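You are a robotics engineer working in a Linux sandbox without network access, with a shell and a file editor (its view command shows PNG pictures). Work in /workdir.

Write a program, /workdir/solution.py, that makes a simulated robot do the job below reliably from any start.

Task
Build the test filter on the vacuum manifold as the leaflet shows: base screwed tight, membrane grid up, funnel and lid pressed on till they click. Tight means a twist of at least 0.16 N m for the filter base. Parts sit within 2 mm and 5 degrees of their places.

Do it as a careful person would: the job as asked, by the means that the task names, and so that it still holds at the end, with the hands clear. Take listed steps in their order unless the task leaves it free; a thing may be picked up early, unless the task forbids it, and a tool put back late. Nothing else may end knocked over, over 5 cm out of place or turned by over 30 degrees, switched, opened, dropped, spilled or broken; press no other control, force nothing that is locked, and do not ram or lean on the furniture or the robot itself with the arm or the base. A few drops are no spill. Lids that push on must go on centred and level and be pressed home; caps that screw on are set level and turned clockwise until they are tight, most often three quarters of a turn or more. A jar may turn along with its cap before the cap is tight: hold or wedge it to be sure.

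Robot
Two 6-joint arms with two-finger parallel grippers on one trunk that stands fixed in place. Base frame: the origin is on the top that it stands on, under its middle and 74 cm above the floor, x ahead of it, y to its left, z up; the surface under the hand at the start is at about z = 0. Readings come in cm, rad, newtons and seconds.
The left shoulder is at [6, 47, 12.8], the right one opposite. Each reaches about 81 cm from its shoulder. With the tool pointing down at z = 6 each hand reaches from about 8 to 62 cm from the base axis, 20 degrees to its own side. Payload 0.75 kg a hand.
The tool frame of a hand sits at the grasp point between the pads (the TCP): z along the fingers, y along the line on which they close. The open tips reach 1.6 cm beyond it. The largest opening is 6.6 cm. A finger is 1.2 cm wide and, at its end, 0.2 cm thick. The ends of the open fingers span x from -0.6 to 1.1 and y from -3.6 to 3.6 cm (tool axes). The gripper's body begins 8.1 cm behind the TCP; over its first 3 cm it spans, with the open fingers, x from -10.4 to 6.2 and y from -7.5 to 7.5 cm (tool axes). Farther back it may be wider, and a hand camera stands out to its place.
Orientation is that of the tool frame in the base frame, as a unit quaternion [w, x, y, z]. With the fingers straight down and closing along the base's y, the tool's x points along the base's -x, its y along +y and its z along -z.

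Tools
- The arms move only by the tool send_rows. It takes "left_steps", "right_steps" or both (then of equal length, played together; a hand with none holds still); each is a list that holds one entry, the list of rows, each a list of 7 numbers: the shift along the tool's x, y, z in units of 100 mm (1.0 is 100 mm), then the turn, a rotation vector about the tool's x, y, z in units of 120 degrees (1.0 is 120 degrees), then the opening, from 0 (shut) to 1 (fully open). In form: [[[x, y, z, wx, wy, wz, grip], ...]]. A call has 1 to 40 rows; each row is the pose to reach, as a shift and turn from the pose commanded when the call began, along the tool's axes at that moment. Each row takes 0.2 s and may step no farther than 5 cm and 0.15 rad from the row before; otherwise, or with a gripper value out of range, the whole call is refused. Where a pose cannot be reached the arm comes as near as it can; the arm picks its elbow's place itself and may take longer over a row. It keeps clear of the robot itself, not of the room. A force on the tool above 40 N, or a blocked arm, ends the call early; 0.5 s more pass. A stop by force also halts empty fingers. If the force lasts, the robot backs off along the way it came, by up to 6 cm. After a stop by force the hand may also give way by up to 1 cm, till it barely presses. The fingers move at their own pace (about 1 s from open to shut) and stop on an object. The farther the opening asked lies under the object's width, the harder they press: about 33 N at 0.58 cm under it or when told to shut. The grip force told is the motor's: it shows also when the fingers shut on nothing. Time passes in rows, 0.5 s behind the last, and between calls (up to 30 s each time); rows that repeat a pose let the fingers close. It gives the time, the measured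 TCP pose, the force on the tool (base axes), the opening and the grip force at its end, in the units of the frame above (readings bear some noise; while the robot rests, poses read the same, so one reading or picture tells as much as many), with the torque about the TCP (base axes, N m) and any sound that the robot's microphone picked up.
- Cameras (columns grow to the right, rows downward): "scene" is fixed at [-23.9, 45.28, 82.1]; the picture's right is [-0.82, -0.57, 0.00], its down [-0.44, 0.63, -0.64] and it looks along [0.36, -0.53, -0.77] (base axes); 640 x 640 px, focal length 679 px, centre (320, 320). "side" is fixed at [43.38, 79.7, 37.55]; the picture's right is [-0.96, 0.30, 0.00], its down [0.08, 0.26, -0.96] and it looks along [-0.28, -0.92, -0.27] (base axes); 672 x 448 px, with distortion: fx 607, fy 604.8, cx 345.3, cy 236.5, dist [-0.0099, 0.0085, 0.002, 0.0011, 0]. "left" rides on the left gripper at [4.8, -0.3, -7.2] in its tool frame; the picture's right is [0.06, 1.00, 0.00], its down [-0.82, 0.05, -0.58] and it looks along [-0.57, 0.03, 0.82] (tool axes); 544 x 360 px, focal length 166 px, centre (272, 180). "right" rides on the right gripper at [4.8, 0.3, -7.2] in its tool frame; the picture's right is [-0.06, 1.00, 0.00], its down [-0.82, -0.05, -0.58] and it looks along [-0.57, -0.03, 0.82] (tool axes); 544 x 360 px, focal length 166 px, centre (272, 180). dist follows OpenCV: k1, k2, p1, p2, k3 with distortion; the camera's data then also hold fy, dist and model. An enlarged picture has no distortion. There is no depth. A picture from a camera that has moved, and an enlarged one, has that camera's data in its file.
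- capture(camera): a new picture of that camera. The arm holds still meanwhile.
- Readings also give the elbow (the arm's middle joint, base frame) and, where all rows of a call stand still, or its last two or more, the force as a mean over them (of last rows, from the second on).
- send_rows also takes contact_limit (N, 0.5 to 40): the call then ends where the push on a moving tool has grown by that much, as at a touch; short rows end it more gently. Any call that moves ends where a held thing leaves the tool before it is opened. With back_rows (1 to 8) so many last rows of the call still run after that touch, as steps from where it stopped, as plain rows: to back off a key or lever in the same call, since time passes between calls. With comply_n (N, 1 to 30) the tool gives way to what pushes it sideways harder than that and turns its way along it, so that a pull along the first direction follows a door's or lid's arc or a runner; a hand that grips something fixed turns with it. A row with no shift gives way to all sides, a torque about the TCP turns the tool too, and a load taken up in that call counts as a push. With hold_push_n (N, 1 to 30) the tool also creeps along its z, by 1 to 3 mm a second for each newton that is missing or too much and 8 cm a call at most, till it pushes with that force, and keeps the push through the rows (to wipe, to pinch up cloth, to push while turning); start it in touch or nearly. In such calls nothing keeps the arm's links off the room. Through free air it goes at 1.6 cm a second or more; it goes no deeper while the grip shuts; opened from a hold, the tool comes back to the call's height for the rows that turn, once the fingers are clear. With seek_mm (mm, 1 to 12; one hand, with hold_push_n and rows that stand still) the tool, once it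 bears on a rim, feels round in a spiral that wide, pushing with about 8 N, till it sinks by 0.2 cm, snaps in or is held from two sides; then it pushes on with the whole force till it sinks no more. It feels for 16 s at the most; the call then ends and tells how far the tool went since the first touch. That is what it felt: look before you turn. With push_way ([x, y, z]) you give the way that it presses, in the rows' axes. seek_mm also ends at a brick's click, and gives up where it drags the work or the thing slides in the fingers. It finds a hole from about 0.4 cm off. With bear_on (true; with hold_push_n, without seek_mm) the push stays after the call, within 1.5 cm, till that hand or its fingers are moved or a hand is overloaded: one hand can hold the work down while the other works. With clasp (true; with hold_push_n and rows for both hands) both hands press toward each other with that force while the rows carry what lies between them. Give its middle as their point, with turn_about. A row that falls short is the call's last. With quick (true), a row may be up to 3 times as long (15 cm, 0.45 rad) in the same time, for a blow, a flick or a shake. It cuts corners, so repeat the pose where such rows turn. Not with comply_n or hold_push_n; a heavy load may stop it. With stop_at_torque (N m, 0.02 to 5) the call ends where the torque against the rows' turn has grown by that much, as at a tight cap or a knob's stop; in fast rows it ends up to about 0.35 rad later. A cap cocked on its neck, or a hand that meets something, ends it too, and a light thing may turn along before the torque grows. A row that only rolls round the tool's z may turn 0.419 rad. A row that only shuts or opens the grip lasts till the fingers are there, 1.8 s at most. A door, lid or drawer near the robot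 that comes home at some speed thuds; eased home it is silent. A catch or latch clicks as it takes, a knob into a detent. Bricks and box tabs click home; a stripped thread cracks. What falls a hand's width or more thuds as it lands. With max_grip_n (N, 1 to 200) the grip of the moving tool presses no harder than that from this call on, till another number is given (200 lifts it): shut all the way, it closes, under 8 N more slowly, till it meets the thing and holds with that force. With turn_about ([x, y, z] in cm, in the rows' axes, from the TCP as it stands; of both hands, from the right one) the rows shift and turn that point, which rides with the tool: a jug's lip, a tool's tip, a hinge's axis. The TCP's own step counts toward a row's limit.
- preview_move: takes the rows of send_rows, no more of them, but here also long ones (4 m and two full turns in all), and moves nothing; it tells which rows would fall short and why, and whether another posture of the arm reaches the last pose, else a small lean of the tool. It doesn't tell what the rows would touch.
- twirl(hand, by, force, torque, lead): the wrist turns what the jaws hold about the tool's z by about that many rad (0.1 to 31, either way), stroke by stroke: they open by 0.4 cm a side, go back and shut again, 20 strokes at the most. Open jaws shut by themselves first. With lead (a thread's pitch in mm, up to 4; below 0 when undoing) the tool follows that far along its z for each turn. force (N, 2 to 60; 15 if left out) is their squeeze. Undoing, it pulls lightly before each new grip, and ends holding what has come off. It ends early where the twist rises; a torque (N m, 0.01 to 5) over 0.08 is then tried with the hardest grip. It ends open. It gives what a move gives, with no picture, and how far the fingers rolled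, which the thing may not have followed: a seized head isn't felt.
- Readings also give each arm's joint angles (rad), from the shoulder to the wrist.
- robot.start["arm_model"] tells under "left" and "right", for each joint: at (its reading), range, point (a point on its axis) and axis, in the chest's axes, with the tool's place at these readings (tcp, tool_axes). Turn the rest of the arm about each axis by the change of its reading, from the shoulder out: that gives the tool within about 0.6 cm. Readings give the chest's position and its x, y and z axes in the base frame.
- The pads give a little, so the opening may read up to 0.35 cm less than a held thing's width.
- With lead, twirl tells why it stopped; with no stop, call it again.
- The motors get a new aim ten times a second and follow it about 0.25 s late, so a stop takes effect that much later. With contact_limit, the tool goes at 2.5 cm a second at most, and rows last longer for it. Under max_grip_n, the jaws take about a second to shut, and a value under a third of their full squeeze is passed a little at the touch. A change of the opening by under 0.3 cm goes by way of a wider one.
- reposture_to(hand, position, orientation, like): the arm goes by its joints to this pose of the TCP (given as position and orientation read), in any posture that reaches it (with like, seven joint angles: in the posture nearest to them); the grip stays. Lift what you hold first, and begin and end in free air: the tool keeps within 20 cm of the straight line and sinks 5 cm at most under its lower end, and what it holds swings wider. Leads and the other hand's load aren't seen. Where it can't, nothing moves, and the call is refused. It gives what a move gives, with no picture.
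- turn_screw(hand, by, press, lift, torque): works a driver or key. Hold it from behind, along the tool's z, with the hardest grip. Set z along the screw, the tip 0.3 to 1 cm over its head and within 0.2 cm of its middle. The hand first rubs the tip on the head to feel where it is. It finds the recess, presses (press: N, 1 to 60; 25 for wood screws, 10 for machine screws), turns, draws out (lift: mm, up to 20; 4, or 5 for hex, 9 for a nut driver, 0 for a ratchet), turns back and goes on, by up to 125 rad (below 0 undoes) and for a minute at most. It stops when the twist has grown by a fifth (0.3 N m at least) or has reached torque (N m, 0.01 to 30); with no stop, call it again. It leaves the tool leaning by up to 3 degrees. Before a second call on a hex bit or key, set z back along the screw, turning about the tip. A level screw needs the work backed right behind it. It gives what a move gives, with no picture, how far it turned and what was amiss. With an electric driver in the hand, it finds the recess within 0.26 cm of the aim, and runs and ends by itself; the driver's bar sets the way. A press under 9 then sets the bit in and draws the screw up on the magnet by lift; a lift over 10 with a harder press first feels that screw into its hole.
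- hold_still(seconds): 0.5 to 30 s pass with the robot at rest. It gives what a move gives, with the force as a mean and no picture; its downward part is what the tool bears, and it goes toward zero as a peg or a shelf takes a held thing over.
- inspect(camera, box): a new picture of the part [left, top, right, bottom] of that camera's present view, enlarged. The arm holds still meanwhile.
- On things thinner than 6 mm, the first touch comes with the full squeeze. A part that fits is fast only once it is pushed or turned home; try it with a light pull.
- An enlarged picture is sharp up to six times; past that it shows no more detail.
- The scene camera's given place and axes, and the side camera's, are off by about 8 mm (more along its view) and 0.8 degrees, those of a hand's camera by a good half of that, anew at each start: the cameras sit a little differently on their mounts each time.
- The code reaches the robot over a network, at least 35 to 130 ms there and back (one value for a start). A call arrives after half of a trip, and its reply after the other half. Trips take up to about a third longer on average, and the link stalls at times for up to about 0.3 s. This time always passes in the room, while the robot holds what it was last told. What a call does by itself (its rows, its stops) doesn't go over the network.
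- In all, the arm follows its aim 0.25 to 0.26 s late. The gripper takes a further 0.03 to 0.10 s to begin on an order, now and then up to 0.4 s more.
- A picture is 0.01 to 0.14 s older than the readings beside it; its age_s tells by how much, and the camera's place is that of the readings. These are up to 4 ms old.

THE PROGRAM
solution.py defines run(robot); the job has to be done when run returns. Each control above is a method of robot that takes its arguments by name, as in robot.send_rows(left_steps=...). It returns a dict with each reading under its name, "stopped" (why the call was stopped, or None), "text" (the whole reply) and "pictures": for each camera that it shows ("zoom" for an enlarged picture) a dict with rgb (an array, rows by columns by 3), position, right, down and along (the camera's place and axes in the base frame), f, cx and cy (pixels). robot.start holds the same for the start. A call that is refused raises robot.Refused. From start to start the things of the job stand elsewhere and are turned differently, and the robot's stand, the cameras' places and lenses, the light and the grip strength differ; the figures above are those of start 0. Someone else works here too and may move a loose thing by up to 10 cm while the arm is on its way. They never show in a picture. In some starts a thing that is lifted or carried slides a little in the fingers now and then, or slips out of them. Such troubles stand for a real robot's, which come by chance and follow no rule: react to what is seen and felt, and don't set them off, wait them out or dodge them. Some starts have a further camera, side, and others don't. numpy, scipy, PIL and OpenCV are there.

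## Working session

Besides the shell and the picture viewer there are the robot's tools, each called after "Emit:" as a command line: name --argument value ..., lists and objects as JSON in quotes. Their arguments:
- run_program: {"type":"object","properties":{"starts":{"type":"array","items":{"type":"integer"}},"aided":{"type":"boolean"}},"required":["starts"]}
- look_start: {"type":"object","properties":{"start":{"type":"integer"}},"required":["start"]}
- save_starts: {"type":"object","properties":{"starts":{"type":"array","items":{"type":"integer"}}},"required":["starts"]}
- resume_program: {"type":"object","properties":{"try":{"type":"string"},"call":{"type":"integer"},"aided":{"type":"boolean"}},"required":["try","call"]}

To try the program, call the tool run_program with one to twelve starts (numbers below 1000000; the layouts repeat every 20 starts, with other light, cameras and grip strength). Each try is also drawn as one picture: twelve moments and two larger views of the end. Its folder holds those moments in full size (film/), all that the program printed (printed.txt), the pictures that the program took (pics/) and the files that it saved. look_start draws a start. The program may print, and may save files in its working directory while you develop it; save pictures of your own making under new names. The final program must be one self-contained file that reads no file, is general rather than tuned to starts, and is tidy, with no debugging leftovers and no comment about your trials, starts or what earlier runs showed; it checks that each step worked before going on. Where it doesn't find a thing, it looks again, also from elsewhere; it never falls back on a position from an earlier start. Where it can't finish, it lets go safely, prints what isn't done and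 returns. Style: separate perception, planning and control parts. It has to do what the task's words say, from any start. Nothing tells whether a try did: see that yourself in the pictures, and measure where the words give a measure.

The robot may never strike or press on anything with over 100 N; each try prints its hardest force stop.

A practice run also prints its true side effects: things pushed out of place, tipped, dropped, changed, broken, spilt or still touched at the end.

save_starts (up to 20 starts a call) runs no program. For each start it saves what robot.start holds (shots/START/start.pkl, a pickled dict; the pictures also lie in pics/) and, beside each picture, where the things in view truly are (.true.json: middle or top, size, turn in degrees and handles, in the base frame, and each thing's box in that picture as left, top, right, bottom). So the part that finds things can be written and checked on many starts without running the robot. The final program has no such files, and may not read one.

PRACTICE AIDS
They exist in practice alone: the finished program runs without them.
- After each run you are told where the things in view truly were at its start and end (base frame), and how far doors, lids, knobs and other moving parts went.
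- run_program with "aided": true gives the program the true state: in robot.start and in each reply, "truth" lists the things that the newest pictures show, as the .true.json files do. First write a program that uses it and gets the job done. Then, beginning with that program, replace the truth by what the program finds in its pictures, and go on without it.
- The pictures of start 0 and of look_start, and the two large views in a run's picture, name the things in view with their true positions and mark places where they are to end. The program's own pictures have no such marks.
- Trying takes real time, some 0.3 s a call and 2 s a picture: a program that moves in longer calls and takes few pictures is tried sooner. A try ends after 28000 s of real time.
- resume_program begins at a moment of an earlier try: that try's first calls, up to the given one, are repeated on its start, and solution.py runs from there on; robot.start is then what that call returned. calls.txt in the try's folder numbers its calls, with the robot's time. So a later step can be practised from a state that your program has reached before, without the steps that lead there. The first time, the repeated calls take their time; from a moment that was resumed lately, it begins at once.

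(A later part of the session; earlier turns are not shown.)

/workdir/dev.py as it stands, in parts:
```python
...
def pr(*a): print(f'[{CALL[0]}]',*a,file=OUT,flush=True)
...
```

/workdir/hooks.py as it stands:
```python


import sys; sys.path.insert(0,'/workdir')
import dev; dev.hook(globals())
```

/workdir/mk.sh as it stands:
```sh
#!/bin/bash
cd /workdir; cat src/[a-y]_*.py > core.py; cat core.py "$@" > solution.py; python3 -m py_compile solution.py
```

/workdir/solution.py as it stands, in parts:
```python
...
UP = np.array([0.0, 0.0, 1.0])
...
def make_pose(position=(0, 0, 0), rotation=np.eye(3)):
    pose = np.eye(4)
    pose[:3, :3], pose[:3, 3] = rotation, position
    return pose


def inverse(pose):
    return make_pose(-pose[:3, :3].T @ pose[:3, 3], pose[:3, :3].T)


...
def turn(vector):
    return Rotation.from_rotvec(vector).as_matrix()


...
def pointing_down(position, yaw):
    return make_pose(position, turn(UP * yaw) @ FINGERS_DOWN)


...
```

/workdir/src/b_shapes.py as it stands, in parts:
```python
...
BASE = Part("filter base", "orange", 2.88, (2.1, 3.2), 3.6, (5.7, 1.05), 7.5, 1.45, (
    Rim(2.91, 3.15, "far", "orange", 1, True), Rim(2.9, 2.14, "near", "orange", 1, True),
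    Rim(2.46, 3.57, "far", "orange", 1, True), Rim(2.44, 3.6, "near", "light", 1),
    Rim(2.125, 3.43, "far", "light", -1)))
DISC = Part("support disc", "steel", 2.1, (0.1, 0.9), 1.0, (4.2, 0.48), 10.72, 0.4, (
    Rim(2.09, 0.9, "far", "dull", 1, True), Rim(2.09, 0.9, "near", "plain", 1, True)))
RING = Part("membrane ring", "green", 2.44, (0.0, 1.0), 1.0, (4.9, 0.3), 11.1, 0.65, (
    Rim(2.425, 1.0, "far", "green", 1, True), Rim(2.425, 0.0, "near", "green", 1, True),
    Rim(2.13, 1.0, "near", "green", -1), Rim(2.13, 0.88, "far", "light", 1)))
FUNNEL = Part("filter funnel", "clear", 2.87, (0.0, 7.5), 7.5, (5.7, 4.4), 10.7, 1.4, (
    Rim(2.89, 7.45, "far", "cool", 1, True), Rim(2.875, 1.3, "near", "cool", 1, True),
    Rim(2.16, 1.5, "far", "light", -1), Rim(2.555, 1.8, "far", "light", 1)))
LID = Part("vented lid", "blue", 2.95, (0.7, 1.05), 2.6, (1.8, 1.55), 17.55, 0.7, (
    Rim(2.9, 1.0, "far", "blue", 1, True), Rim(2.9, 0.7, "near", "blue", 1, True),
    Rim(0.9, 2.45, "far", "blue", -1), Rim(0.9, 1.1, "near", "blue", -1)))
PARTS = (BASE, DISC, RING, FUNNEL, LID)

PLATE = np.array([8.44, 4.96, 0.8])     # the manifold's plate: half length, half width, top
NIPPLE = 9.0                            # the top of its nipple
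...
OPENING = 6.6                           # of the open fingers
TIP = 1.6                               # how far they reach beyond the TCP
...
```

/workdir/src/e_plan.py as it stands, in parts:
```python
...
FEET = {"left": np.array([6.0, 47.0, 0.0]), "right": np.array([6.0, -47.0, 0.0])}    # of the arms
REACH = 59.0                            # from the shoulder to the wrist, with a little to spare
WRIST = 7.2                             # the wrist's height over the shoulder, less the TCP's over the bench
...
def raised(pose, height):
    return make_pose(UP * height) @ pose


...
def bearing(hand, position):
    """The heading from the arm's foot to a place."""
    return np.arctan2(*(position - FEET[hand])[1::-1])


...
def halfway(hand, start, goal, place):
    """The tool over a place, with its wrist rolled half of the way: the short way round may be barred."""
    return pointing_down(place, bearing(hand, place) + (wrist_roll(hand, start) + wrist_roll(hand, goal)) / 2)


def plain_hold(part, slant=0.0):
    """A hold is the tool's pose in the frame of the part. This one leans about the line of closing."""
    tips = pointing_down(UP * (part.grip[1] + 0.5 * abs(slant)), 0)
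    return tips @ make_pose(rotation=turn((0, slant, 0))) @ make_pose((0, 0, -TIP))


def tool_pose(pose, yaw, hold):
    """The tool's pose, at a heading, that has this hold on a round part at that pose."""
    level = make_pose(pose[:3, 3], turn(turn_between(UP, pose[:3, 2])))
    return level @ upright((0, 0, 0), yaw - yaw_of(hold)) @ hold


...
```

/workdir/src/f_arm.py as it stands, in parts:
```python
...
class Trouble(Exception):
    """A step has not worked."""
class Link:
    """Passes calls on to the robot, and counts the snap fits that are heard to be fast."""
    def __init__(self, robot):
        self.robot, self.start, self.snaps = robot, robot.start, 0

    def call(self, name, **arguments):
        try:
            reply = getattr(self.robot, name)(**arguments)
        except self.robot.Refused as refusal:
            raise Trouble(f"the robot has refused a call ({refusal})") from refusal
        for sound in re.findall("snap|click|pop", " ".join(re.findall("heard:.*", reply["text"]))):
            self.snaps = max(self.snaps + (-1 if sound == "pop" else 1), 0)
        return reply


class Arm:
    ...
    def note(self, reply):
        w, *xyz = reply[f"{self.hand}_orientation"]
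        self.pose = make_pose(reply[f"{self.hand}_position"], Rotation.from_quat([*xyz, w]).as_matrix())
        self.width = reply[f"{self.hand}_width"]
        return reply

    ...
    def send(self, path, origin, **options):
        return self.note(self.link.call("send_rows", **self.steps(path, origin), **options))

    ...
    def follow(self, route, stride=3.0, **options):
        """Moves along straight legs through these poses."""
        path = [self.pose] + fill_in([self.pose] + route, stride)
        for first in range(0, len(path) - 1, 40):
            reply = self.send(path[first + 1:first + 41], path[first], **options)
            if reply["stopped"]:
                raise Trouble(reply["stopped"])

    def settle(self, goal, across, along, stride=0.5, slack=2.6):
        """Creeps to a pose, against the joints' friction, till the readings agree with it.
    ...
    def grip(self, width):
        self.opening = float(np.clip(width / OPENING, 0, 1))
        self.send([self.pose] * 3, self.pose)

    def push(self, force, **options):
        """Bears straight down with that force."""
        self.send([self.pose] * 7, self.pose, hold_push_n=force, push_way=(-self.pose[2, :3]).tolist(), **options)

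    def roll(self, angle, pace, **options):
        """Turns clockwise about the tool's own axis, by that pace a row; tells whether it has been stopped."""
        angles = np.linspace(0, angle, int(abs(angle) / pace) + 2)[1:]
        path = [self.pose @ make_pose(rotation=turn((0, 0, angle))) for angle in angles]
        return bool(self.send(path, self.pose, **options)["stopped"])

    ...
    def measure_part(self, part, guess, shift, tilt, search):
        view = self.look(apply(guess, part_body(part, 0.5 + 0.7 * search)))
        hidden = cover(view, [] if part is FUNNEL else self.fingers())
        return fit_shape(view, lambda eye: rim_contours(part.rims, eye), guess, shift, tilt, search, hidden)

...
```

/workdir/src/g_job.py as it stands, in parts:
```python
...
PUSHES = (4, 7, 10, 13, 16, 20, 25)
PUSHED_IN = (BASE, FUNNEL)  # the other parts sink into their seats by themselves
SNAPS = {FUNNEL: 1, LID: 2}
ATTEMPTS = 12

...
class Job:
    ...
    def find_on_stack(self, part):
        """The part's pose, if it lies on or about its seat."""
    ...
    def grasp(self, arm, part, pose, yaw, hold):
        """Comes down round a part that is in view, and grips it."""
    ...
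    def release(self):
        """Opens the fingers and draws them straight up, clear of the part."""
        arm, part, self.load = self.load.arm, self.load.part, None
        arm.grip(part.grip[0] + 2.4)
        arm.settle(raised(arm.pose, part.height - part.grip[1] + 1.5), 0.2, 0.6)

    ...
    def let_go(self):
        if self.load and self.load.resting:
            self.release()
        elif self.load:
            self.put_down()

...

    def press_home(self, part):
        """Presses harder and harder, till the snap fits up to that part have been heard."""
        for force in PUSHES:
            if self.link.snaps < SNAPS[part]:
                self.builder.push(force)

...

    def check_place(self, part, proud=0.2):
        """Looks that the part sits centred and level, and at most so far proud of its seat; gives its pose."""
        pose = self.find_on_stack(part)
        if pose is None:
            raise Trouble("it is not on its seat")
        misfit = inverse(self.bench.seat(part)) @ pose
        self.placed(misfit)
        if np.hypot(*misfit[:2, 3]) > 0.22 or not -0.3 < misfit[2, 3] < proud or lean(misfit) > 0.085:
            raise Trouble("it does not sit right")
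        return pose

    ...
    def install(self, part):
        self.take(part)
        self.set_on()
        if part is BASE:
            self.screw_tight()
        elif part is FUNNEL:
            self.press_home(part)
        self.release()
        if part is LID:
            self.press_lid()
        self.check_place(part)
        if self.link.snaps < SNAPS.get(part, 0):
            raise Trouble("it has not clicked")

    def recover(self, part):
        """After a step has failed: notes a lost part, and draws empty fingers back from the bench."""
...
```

```bash
cd /workdir; python3 - <<'E'
import re
p='src/f_arm.py'; s=open(p).read()
s=s.replace('''        self.robot, self.start, self.snaps = robot, robot.start, 0
''','''        self.robot, self.start = robot, robot.start
        self.clicks = self.pops = 0

    @property
    def snaps(self):
        return self.clicks - self.pops
''')
s=s.replace('''        for sound in re.findall("snap|click|pop", " ".join(re.findall("heard:.*", reply["text"]))):
            self.snaps = max(self.snaps + (-1 if sound == "pop" else 1), 0)
        return reply
''','''        heard = " ".join(re.findall("heard:.*", reply["text"]))
        self.clicks += heard.count("snap") + heard.count("click")
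        self.pops += heard.count("pop")
        return reply
''')
s=s.replace('''        self.width = reply[f"{self.hand}_width"]
''','''        self.width, self.elbow = reply[f"{self.hand}_width"], np.array(reply[f"{self.hand}_elbow"])
        self.force = np.array(reply[f"{self.hand}_ft_force"])
''')
s=s.replace('''    def roll(self, angle''','''    def swing(self, angle, share=0.4):
        """Swings the tool down about a point of the upper arm.

        That loads shoulder and elbow as a force from straight below does, and leaves the wrist
        slack: whatever the fingers press on is not shoved sideways.
        """
        shoulder = FEET[self.hand] + UP * SHOULDER
        pivot = make_pose(shoulder + share * (self.elbow - shoulder))
        axis = turn(UP * bearing(self.hand, self.pose[:3, 3]))[:, 1]
        angles = np.linspace(0, angle, int(abs(angle) / 0.02) + 2)[1:]
        self.send([pivot @ make_pose(rotation=turn(axis * a)) @ inverse(pivot) @ self.pose for a in angles], self.pose)

    def roll(self, angle''')
open(p,'w').write(s)
p='src/e_plan.py'; s=open(p).read()
s=s.replace('''REACH = 59.0 ''','''SHOULDER = 12.8                         # its height
REACH = 59.0 ''')
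open(p,'w').write(s)
p='src/g_job.py'; s=open(p).read()
a=s.index('    def press_home'); b=s.index('    def check_place')
s=s[:a]+'''    def press_funnel(self):
        """Presses the gripped funnel harder and harder, till it clicks."""
        for force in PUSHES:
            if self.link.snaps < self.funnel_snaps:
                self.builder.push(force)

    def press_lid(self):
        """Presses on the lid to both sides of its knob, till it clicks."""
        arm, pose, clicks = self.builder, self.check_place(LID, 0.45), self.link.clicks
        arm.grip(4.6)
        arm.settle(tool_pose(pose, 0, pointing_down((0.1, 0, LID.band[1] + TIP + 0.8), 0)), 0.1, 0.25)
        swung = 0.0
        while self.link.clicks == clicks and arm.force[2] < 25 and swung < 0.2:
            arm.swing(0.008)
            swung += 0.008
        arm.swing(-swung - 0.08)
        arm.grip(OPENING)

    def refasten_funnel(self):
        """Grips the funnel under the lid and presses it home again."""
        arm, pose = self.builder, self.check_place(LID, 0.45)
        yaw, snaps = bearing(arm.hand, pose[:3, 3]), self.link.snaps
        arm.grip(OPENING)
        arm.follow([halfway(arm.hand, arm.pose, pointing_down(pose[:3, 3], yaw), arm.pose[:3, 3]),
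                    pointing_down(arm.pose[:3, 3], yaw)])
        pose = arm.measure_part(LID, pose, 0.7, 0.1, 1.2).pose
        self.grasp(arm, CAPPED, pose, yaw, plain_hold(CAPPED))
        for force in PUSHES[:4]:
            if self.link.snaps <= snaps:
                arm.push(force)
        self.release()

'''+s[b:]
s=s.replace('''            if self.link.snaps < self.funnel_snaps:''','''            if self.link.snaps < 1:''')
s=s.replace('''            self.press_home(part)
        self.release()
        if part is LID:
            self.press_lid()
        self.check_place(part)
        if self.link.snaps < SNAPS.get(part, 0):
            raise Trouble("it has not clicked")
''','''            self.press_funnel()
        self.release()
        self.check_place(part, 0.45 if part is LID else 0.2)
        if part is FUNNEL and self.link.snaps < 1:
            raise Trouble("it has not clicked")
''')
s=s.replace('SNAPS = {FUNNEL: 1, LID: 2}\n','')
open(p,'w').write(s)
p='src/b_shapes.py'; s=open(p).read()
s=s.replace('''PARTS = (BASE, DISC, RING, FUNNEL, LID)
''','''PARTS = (BASE, DISC, RING, FUNNEL, LID)
CAPPED = replace(LID, grip=(FUNNEL.grip[0], FUNNEL.seat + FUNNEL.grip[1] - LID.seat))   # held by the funnel under it
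''')
open(p,'w').write(s)
E
cat > exp7.py <<'E'
import sys; sys.path.insert(0,"/workdir")
def _exp():
    import dev
    call=Link.call; S=[]; LAST={}
    def spy(s,name,**k):
        r=call(s,name,**k); S.extend(re.findall("snap|click|pop|thud"," ".join(re.findall("heard:.*",r["text"]))))
        if name=='send_rows': LAST.update(r)
        return r
    Link.call=spy
    def T(job,tag):
        job.link.call("capture",camera=job.builder.hand)
        z=[dev.TRUTH[k]['foot_top_z'][0] for k in('funnel','lid')]; s=list(S); S.clear()
        dev.pr('EXP',tag,s,z); return s,z
    def J(arm,tag):
        h=arm.hand; dev.pr('JNT',h,tag,LAST[h+'_joint angles'],LAST[h+'_position'],LAST[h+'_elbow'],LAST[h+'_ft_force'],LAST[h+'_ft_torque'],S)
    def press(job,share,kind,first):
        arm=job.builder; pose=job.find_on_stack(LID)
        yaw=bearing(arm.hand,pose[:3,3]) if kind=='tan' else 0
        if yaw:
            arm.follow([pointing_down(arm.pose[:3,3],yaw)]); pose=arm.measure_part(LID,pose,0.7,0.1,1.2).pose
        arm.grip(0 if kind=='knob' else 4.6)
        h=LID.height if kind=='knob' else 1.05
        touch=tool_pose(pose,yaw,pointing_down((0.1,0,h+TIP),0))
        arm.settle(raised(touch,0.8),0.1,0.25)
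        sw=0; J(arm,'s %s %.3f'%(share,sw)); f0=None; zs=[]
        while sw<0.25:
            arm.swing(0.008,share); sw+=0.008; J(arm,'s %s %.3f'%(share,sw))
            if first and 'snap' in S: break
            if f0 is None and arm.pose[2,3]<touch[2,3]+0.25: f0=arm.force[2]
            if f0 is not None and arm.force[2]-f0>(25 if first else 9): break
        if first: arm.send([arm.pose]*3,arm.pose)
        S.append('|'); df=arm.force[2]-(f0 or 0)
        arm.swing(-sw-0.08,share); J(arm,'back')
        arm.settle(raised(arm.pose,1.0),0.3,0.5); arm.grip(OPENING)
        return T(job,f'press {kind} {share} first={first} sw={sw:.3f} df={df:.1f}')
    V=[(0.4,'rad'),(0.4,'tan'),(0.4,'knob'),(0.0,'rad'),(0.7,'rad'),(0.2,'tan')]
    build=Job.build
    def build2(job):
        build(job); job.bench.built.remove(LID); S.clear()
        k=int(abs(dev.TRUTH['base']['yaw']))%3
        for c in range(8):
            try:
                s,z=press(job,*V[(k+c)%len(V)],c==0)
                for _ in range(2):
                    if job.link.snaps<2 and job.link.pops: job.refasten_funnel(); T(job,'fix')
            except Trouble as t:
                dev.pr('EXP trouble',t); job.let_go(); job.recover(LID)
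        job.bench.built.append(LID)
    Job.build=build2
_exp()
E
./mk.sh exp7.py hooks.py; mkdir -p /tmp/sm; cd /tmp/sm && python3 -c "import runpy; runpy.run_path('/workdir/solution.py')"
```

```text
(no output)
```

Emit:
run_program --starts '[40,43,44,45,47,48,50,51]' --aided true

```text
start 40: the program ran to its end; ended at 771 s after 851 calls; force stops 0; side effects: none; picture: runs/024_start40/film.png
truly, at the start (base frame, cm): support disc middle [31.2, 22.0, 0.5], turned 89.0 degrees; membrane ring middle [16.1, -36.8, 0.5], turned -167.0 degrees; filter base middle [28.6, -19.3, 1.8], turned 140.0 degrees; filter funnel middle [28.5, 1.0, 3.8], turned 145.0 degrees; vented lid middle [10.1, 32.0, 1.3], turned 159.0 degrees; leaflet middle [51.2, -4.2, 13.3], turned -89.0 degrees
truly, at the end (base frame, cm): support disc middle [18.0, -5.0, 11.2], turned -57.0 degrees; membrane ring middle [18.0, -5.0, 11.6], turned 144.0 degrees; filter base middle [18.0, -5.0, 9.3], turned 88.0 degrees; filter funnel middle [18.0, -5.0, 14.5], turned 78.0 degrees; vented lid middle [18.0, -5.0, 18.8], turned 112.0 degrees
The filter is built.

start 43: the program ran to its end; ended at 782 s after 817 calls; force stops 0; side effects: none; picture: runs/024_start43/film.png
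truly, at the start (base frame, cm): support disc middle [30.8, 11.8, 0.5], turned 0.0 degrees; membrane ring middle [12.6, -25.7, 0.5], turned 63.0 degrees; filter base middle [29.6, -10.3, 1.8], turned -116.0 degrees; filter funnel middle [9.5, 32.3, 3.8], turned 40.0 degrees; vented lid middle [0.6, 20.4, 1.3], turned -17.0 degrees; leaflet middle [48.9, -1.4, 13.3], turned -89.0 degrees
truly, at the end (base frame, cm): support disc middle [18.0, 5.0, 11.2], turned 11.0 degrees; membrane ring middle [18.0, 4.9, 11.6], turned 109.0 degrees; filter base middle [18.0, 5.0, 9.3], turned -46.0 degrees; filter funnel middle [18.0, 5.0, 14.5], turned 110.0 degrees; vented lid middle [19.0, 4.5, 18.0], turned 21.0 degrees
support disc: stopped in row 13 (left hand): the held thing left the tool; the commanded pose is now the measured one
vented lid: stopped in row 29 (left hand): the held thing left the tool; the commanded pose is now the measured one
vented lid: the fingers have missed it
vented lid: the fingers have missed it
vented lid: the fingers have missed it
vented lid: the fingers have missed it
vented lid: the fingers have missed it
vented lid: the fingers have missed it
vented lid: the fingers have missed it
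vented lid: the fingers have missed it
vented lid: the fingers have missed it
vented lid: the fingers have missed it
vented lid: the fingers have missed it
Stopped: the vented lid could not be fitted.
Not done: vented lid.

start 44: the program ran to its end; ended at 832 s after 908 calls; force stops 0; side effects: none; picture: runs/024_start44/film.png
truly, at the start (base frame, cm): support disc middle [24.1, 39.6, 0.5], turned -73.0 degrees; membrane ring middle [5.7, -9.3, 0.5], turned 128.0 degrees; filter base middle [20.1, -17.1, 1.8], turned -146.0 degrees; filter funnel middle [9.1, 12.6, 3.8], turned 50.0 degrees; vented lid middle [16.2, 28.8, 1.3], turned 50.0 degrees
truly, at the end (base frame, cm): support disc middle [18.0, 5.0, 11.2], turned -57.0 degrees; membrane ring middle [18.0, 5.0, 11.6], turned -142.0 degrees; filter base middle [18.0, 5.0, 9.3], turned 145.0 degrees; filter funnel middle [18.0, 5.0, 14.5], turned 137.0 degrees; vented lid middle [18.0, 5.0, 18.8], turned 102.0 degrees
support disc: it is not to be had where it was seen
support disc: it is not to be had where it was seen
support disc: it is not to be had where it was seen
The filter is built.

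start 45: the program ran to its end; ended at 955 s after 933 calls; force stops 0; side effects: none; picture: runs/024_start45/film.png
truly, at the start (base frame, cm): support disc middle [1.5, 8.7, 0.5], turned -96.0 degrees; membrane ring middle [25.8, -7.9, 0.5], turned -130.0 degrees; filter base middle [15.4, -15.4, 1.8], turned 73.0 degrees; filter funnel middle [3.7, -11.6, 3.8], turned -136.0 degrees; vented lid middle [24.7, 19.8, 1.3], turned 10.0 degrees; leaflet middle [47.2, -4.0, 13.3], turned -96.0 degrees
truly, at the end (base frame, cm): support disc middle [18.0, 5.0, 11.2], turned -36.0 degrees; membrane ring middle [18.0, 5.0, 11.6], turned 9.0 degrees; filter base middle [18.0, 5.0, 9.3], turned 70.0 degrees; filter funnel middle [18.0, 5.0, 14.5], turned -79.0 degrees; vented lid middle [18.0, 5.0, 18.8], turned 68.0 degrees
The filter is built.

start 47: the program ran to its end; ended at 969 s after 957 calls; force stops 0; side effects: none; picture: runs/024_start47/film.png
truly, at the start (base frame, cm): support disc middle [15.5, -33.2, 0.5], turned 70.0 degrees; membrane ring middle [30.1, 22.3, 0.5], turned 76.0 degrees; filter base middle [20.6, 4.8, 1.8], turned 36.0 degrees; filter funnel middle [28.2, -21.6, 3.8], turned -65.0 degrees; vented lid middle [30.2, -8.7, 1.3], turned 12.0 degrees
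truly, at the end (base frame, cm): support disc middle [12.0, 5.0, 11.2], turned 141.0 degrees; membrane ring middle [12.0, 5.0, 11.6], turned 121.0 degrees; filter base middle [12.0, 5.0, 9.3], turned -144.0 degrees; filter funnel middle [12.0, 5.0, 14.5], turned 18.0 degrees; vented lid middle [12.0, 5.0, 18.8], turned 90.0 degrees
support disc: it is not seen clearly
The filter is built.

start 48: the program ran to its end; ended at 837 s after 921 calls; force stops 0; side effects: none; picture: runs/024_start48/film.png
truly, at the start (base frame, cm): support disc middle [7.1, -10.0, 0.5], turned 51.0 degrees; membrane ring middle [18.5, -21.1, 0.5], turned 75.0 degrees; filter base middle [29.5, -31.5, 1.8], turned -149.0 degrees; filter funnel middle [21.9, 22.3, 3.8], turned 18.0 degrees; vented lid middle [9.5, 14.9, 1.3], turned -28.0 degrees; leaflet middle [39.1, 2.0, 13.3], turned -88.0 degrees
truly, at the end (base frame, cm): support disc middle [18.0, -4.9, 11.2], turned -18.0 degrees; membrane ring middle [18.0, -5.0, 11.6], turned 12.0 degrees; filter base middle [18.0, -5.0, 9.3], turned -176.0 degrees; filter funnel middle [18.0, -5.0, 14.5], turned -109.0 degrees; vented lid middle [18.0, -5.0, 18.8], turned -123.0 degrees
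The filter is built.

start 50: the program ran to its end; ended at 1103 s after 1194 calls; force stops 0; side effects: none; picture: runs/024_start50/film.png
truly, at the start (base frame, cm): support disc middle [33.7, 19.5, 0.5], turned -33.0 degrees; membrane ring middle [9.7, -0.1, 0.5], turned 153.0 degrees; filter base middle [3.1, -20.1, 1.8], turned 33.0 degrees; filter funnel middle [20.9, 19.4, 3.8], turned -125.0 degrees; vented lid middle [10.7, 18.4, 1.3], turned 45.0 degrees; leaflet middle [38.5, -11.5, 13.3], turned -104.0 degrees
truly, at the end (base frame, cm): support disc middle [18.0, -5.0, 11.2], turned 98.0 degrees; membrane ring middle [18.0, -5.0, 11.6], turned -55.0 degrees; filter base middle [18.0, -5.0, 9.3], turned -62.0 degrees; filter funnel middle [18.0, -5.0, 14.5], turned 125.0 degrees; vented lid middle [18.0, -5.0, 18.8], turned -58.0 degrees; leaflet middle [38.5, -11.5, 13.3], turned -104.0 degrees
support disc: it is not seen clearly
The filter is built.

start 51: the program ran to its end; ended at 263 s after 299 calls; force stops 0; side effects: none; picture: runs/024_start51/film.png
truly, at the start (base frame, cm): support disc middle [2.9, 24.9, 0.5], turned -144.0 degrees; membrane ring middle [15.5, -18.4, 0.5], turned -47.0 degrees; filter base middle [33.1, -4.1, 1.8], turned 162.0 degrees; filter funnel middle [3.4, 12.0, 3.8], turned 160.0 degrees; vented lid middle [17.8, 36.9, 1.3], turned 104.0 degrees
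truly, at the end (base frame, cm): support disc middle [2.9, 24.9, 0.5], turned -144.0 degrees; membrane ring middle [15.5, -18.4, 0.5], turned -47.0 degrees; filter base middle [28.0, 0.2, 2.5], turned -140.0 degrees; filter funnel middle [3.4, 12.0, 3.8], turned 160.0 degrees; vented lid middle [17.8, 36.9, 1.3], turned 104.0 degrees
filter base: it has been moved
filter base: it is not seen clearly
filter base: it is not seen clearly
filter base: it is not seen clearly
filter base: it is not seen clearly
filter base: it is not seen clearly
filter base: it is not seen clearly
filter base: it is not seen clearly
filter base: it is not seen clearly
filter base: it is not seen clearly
filter base: it is not seen clearly
filter base: it is not seen clearly
Stopped: the filter base could not be fitted.
Not done: filter base, support disc, membrane ring, filter funnel, vented lid.
```

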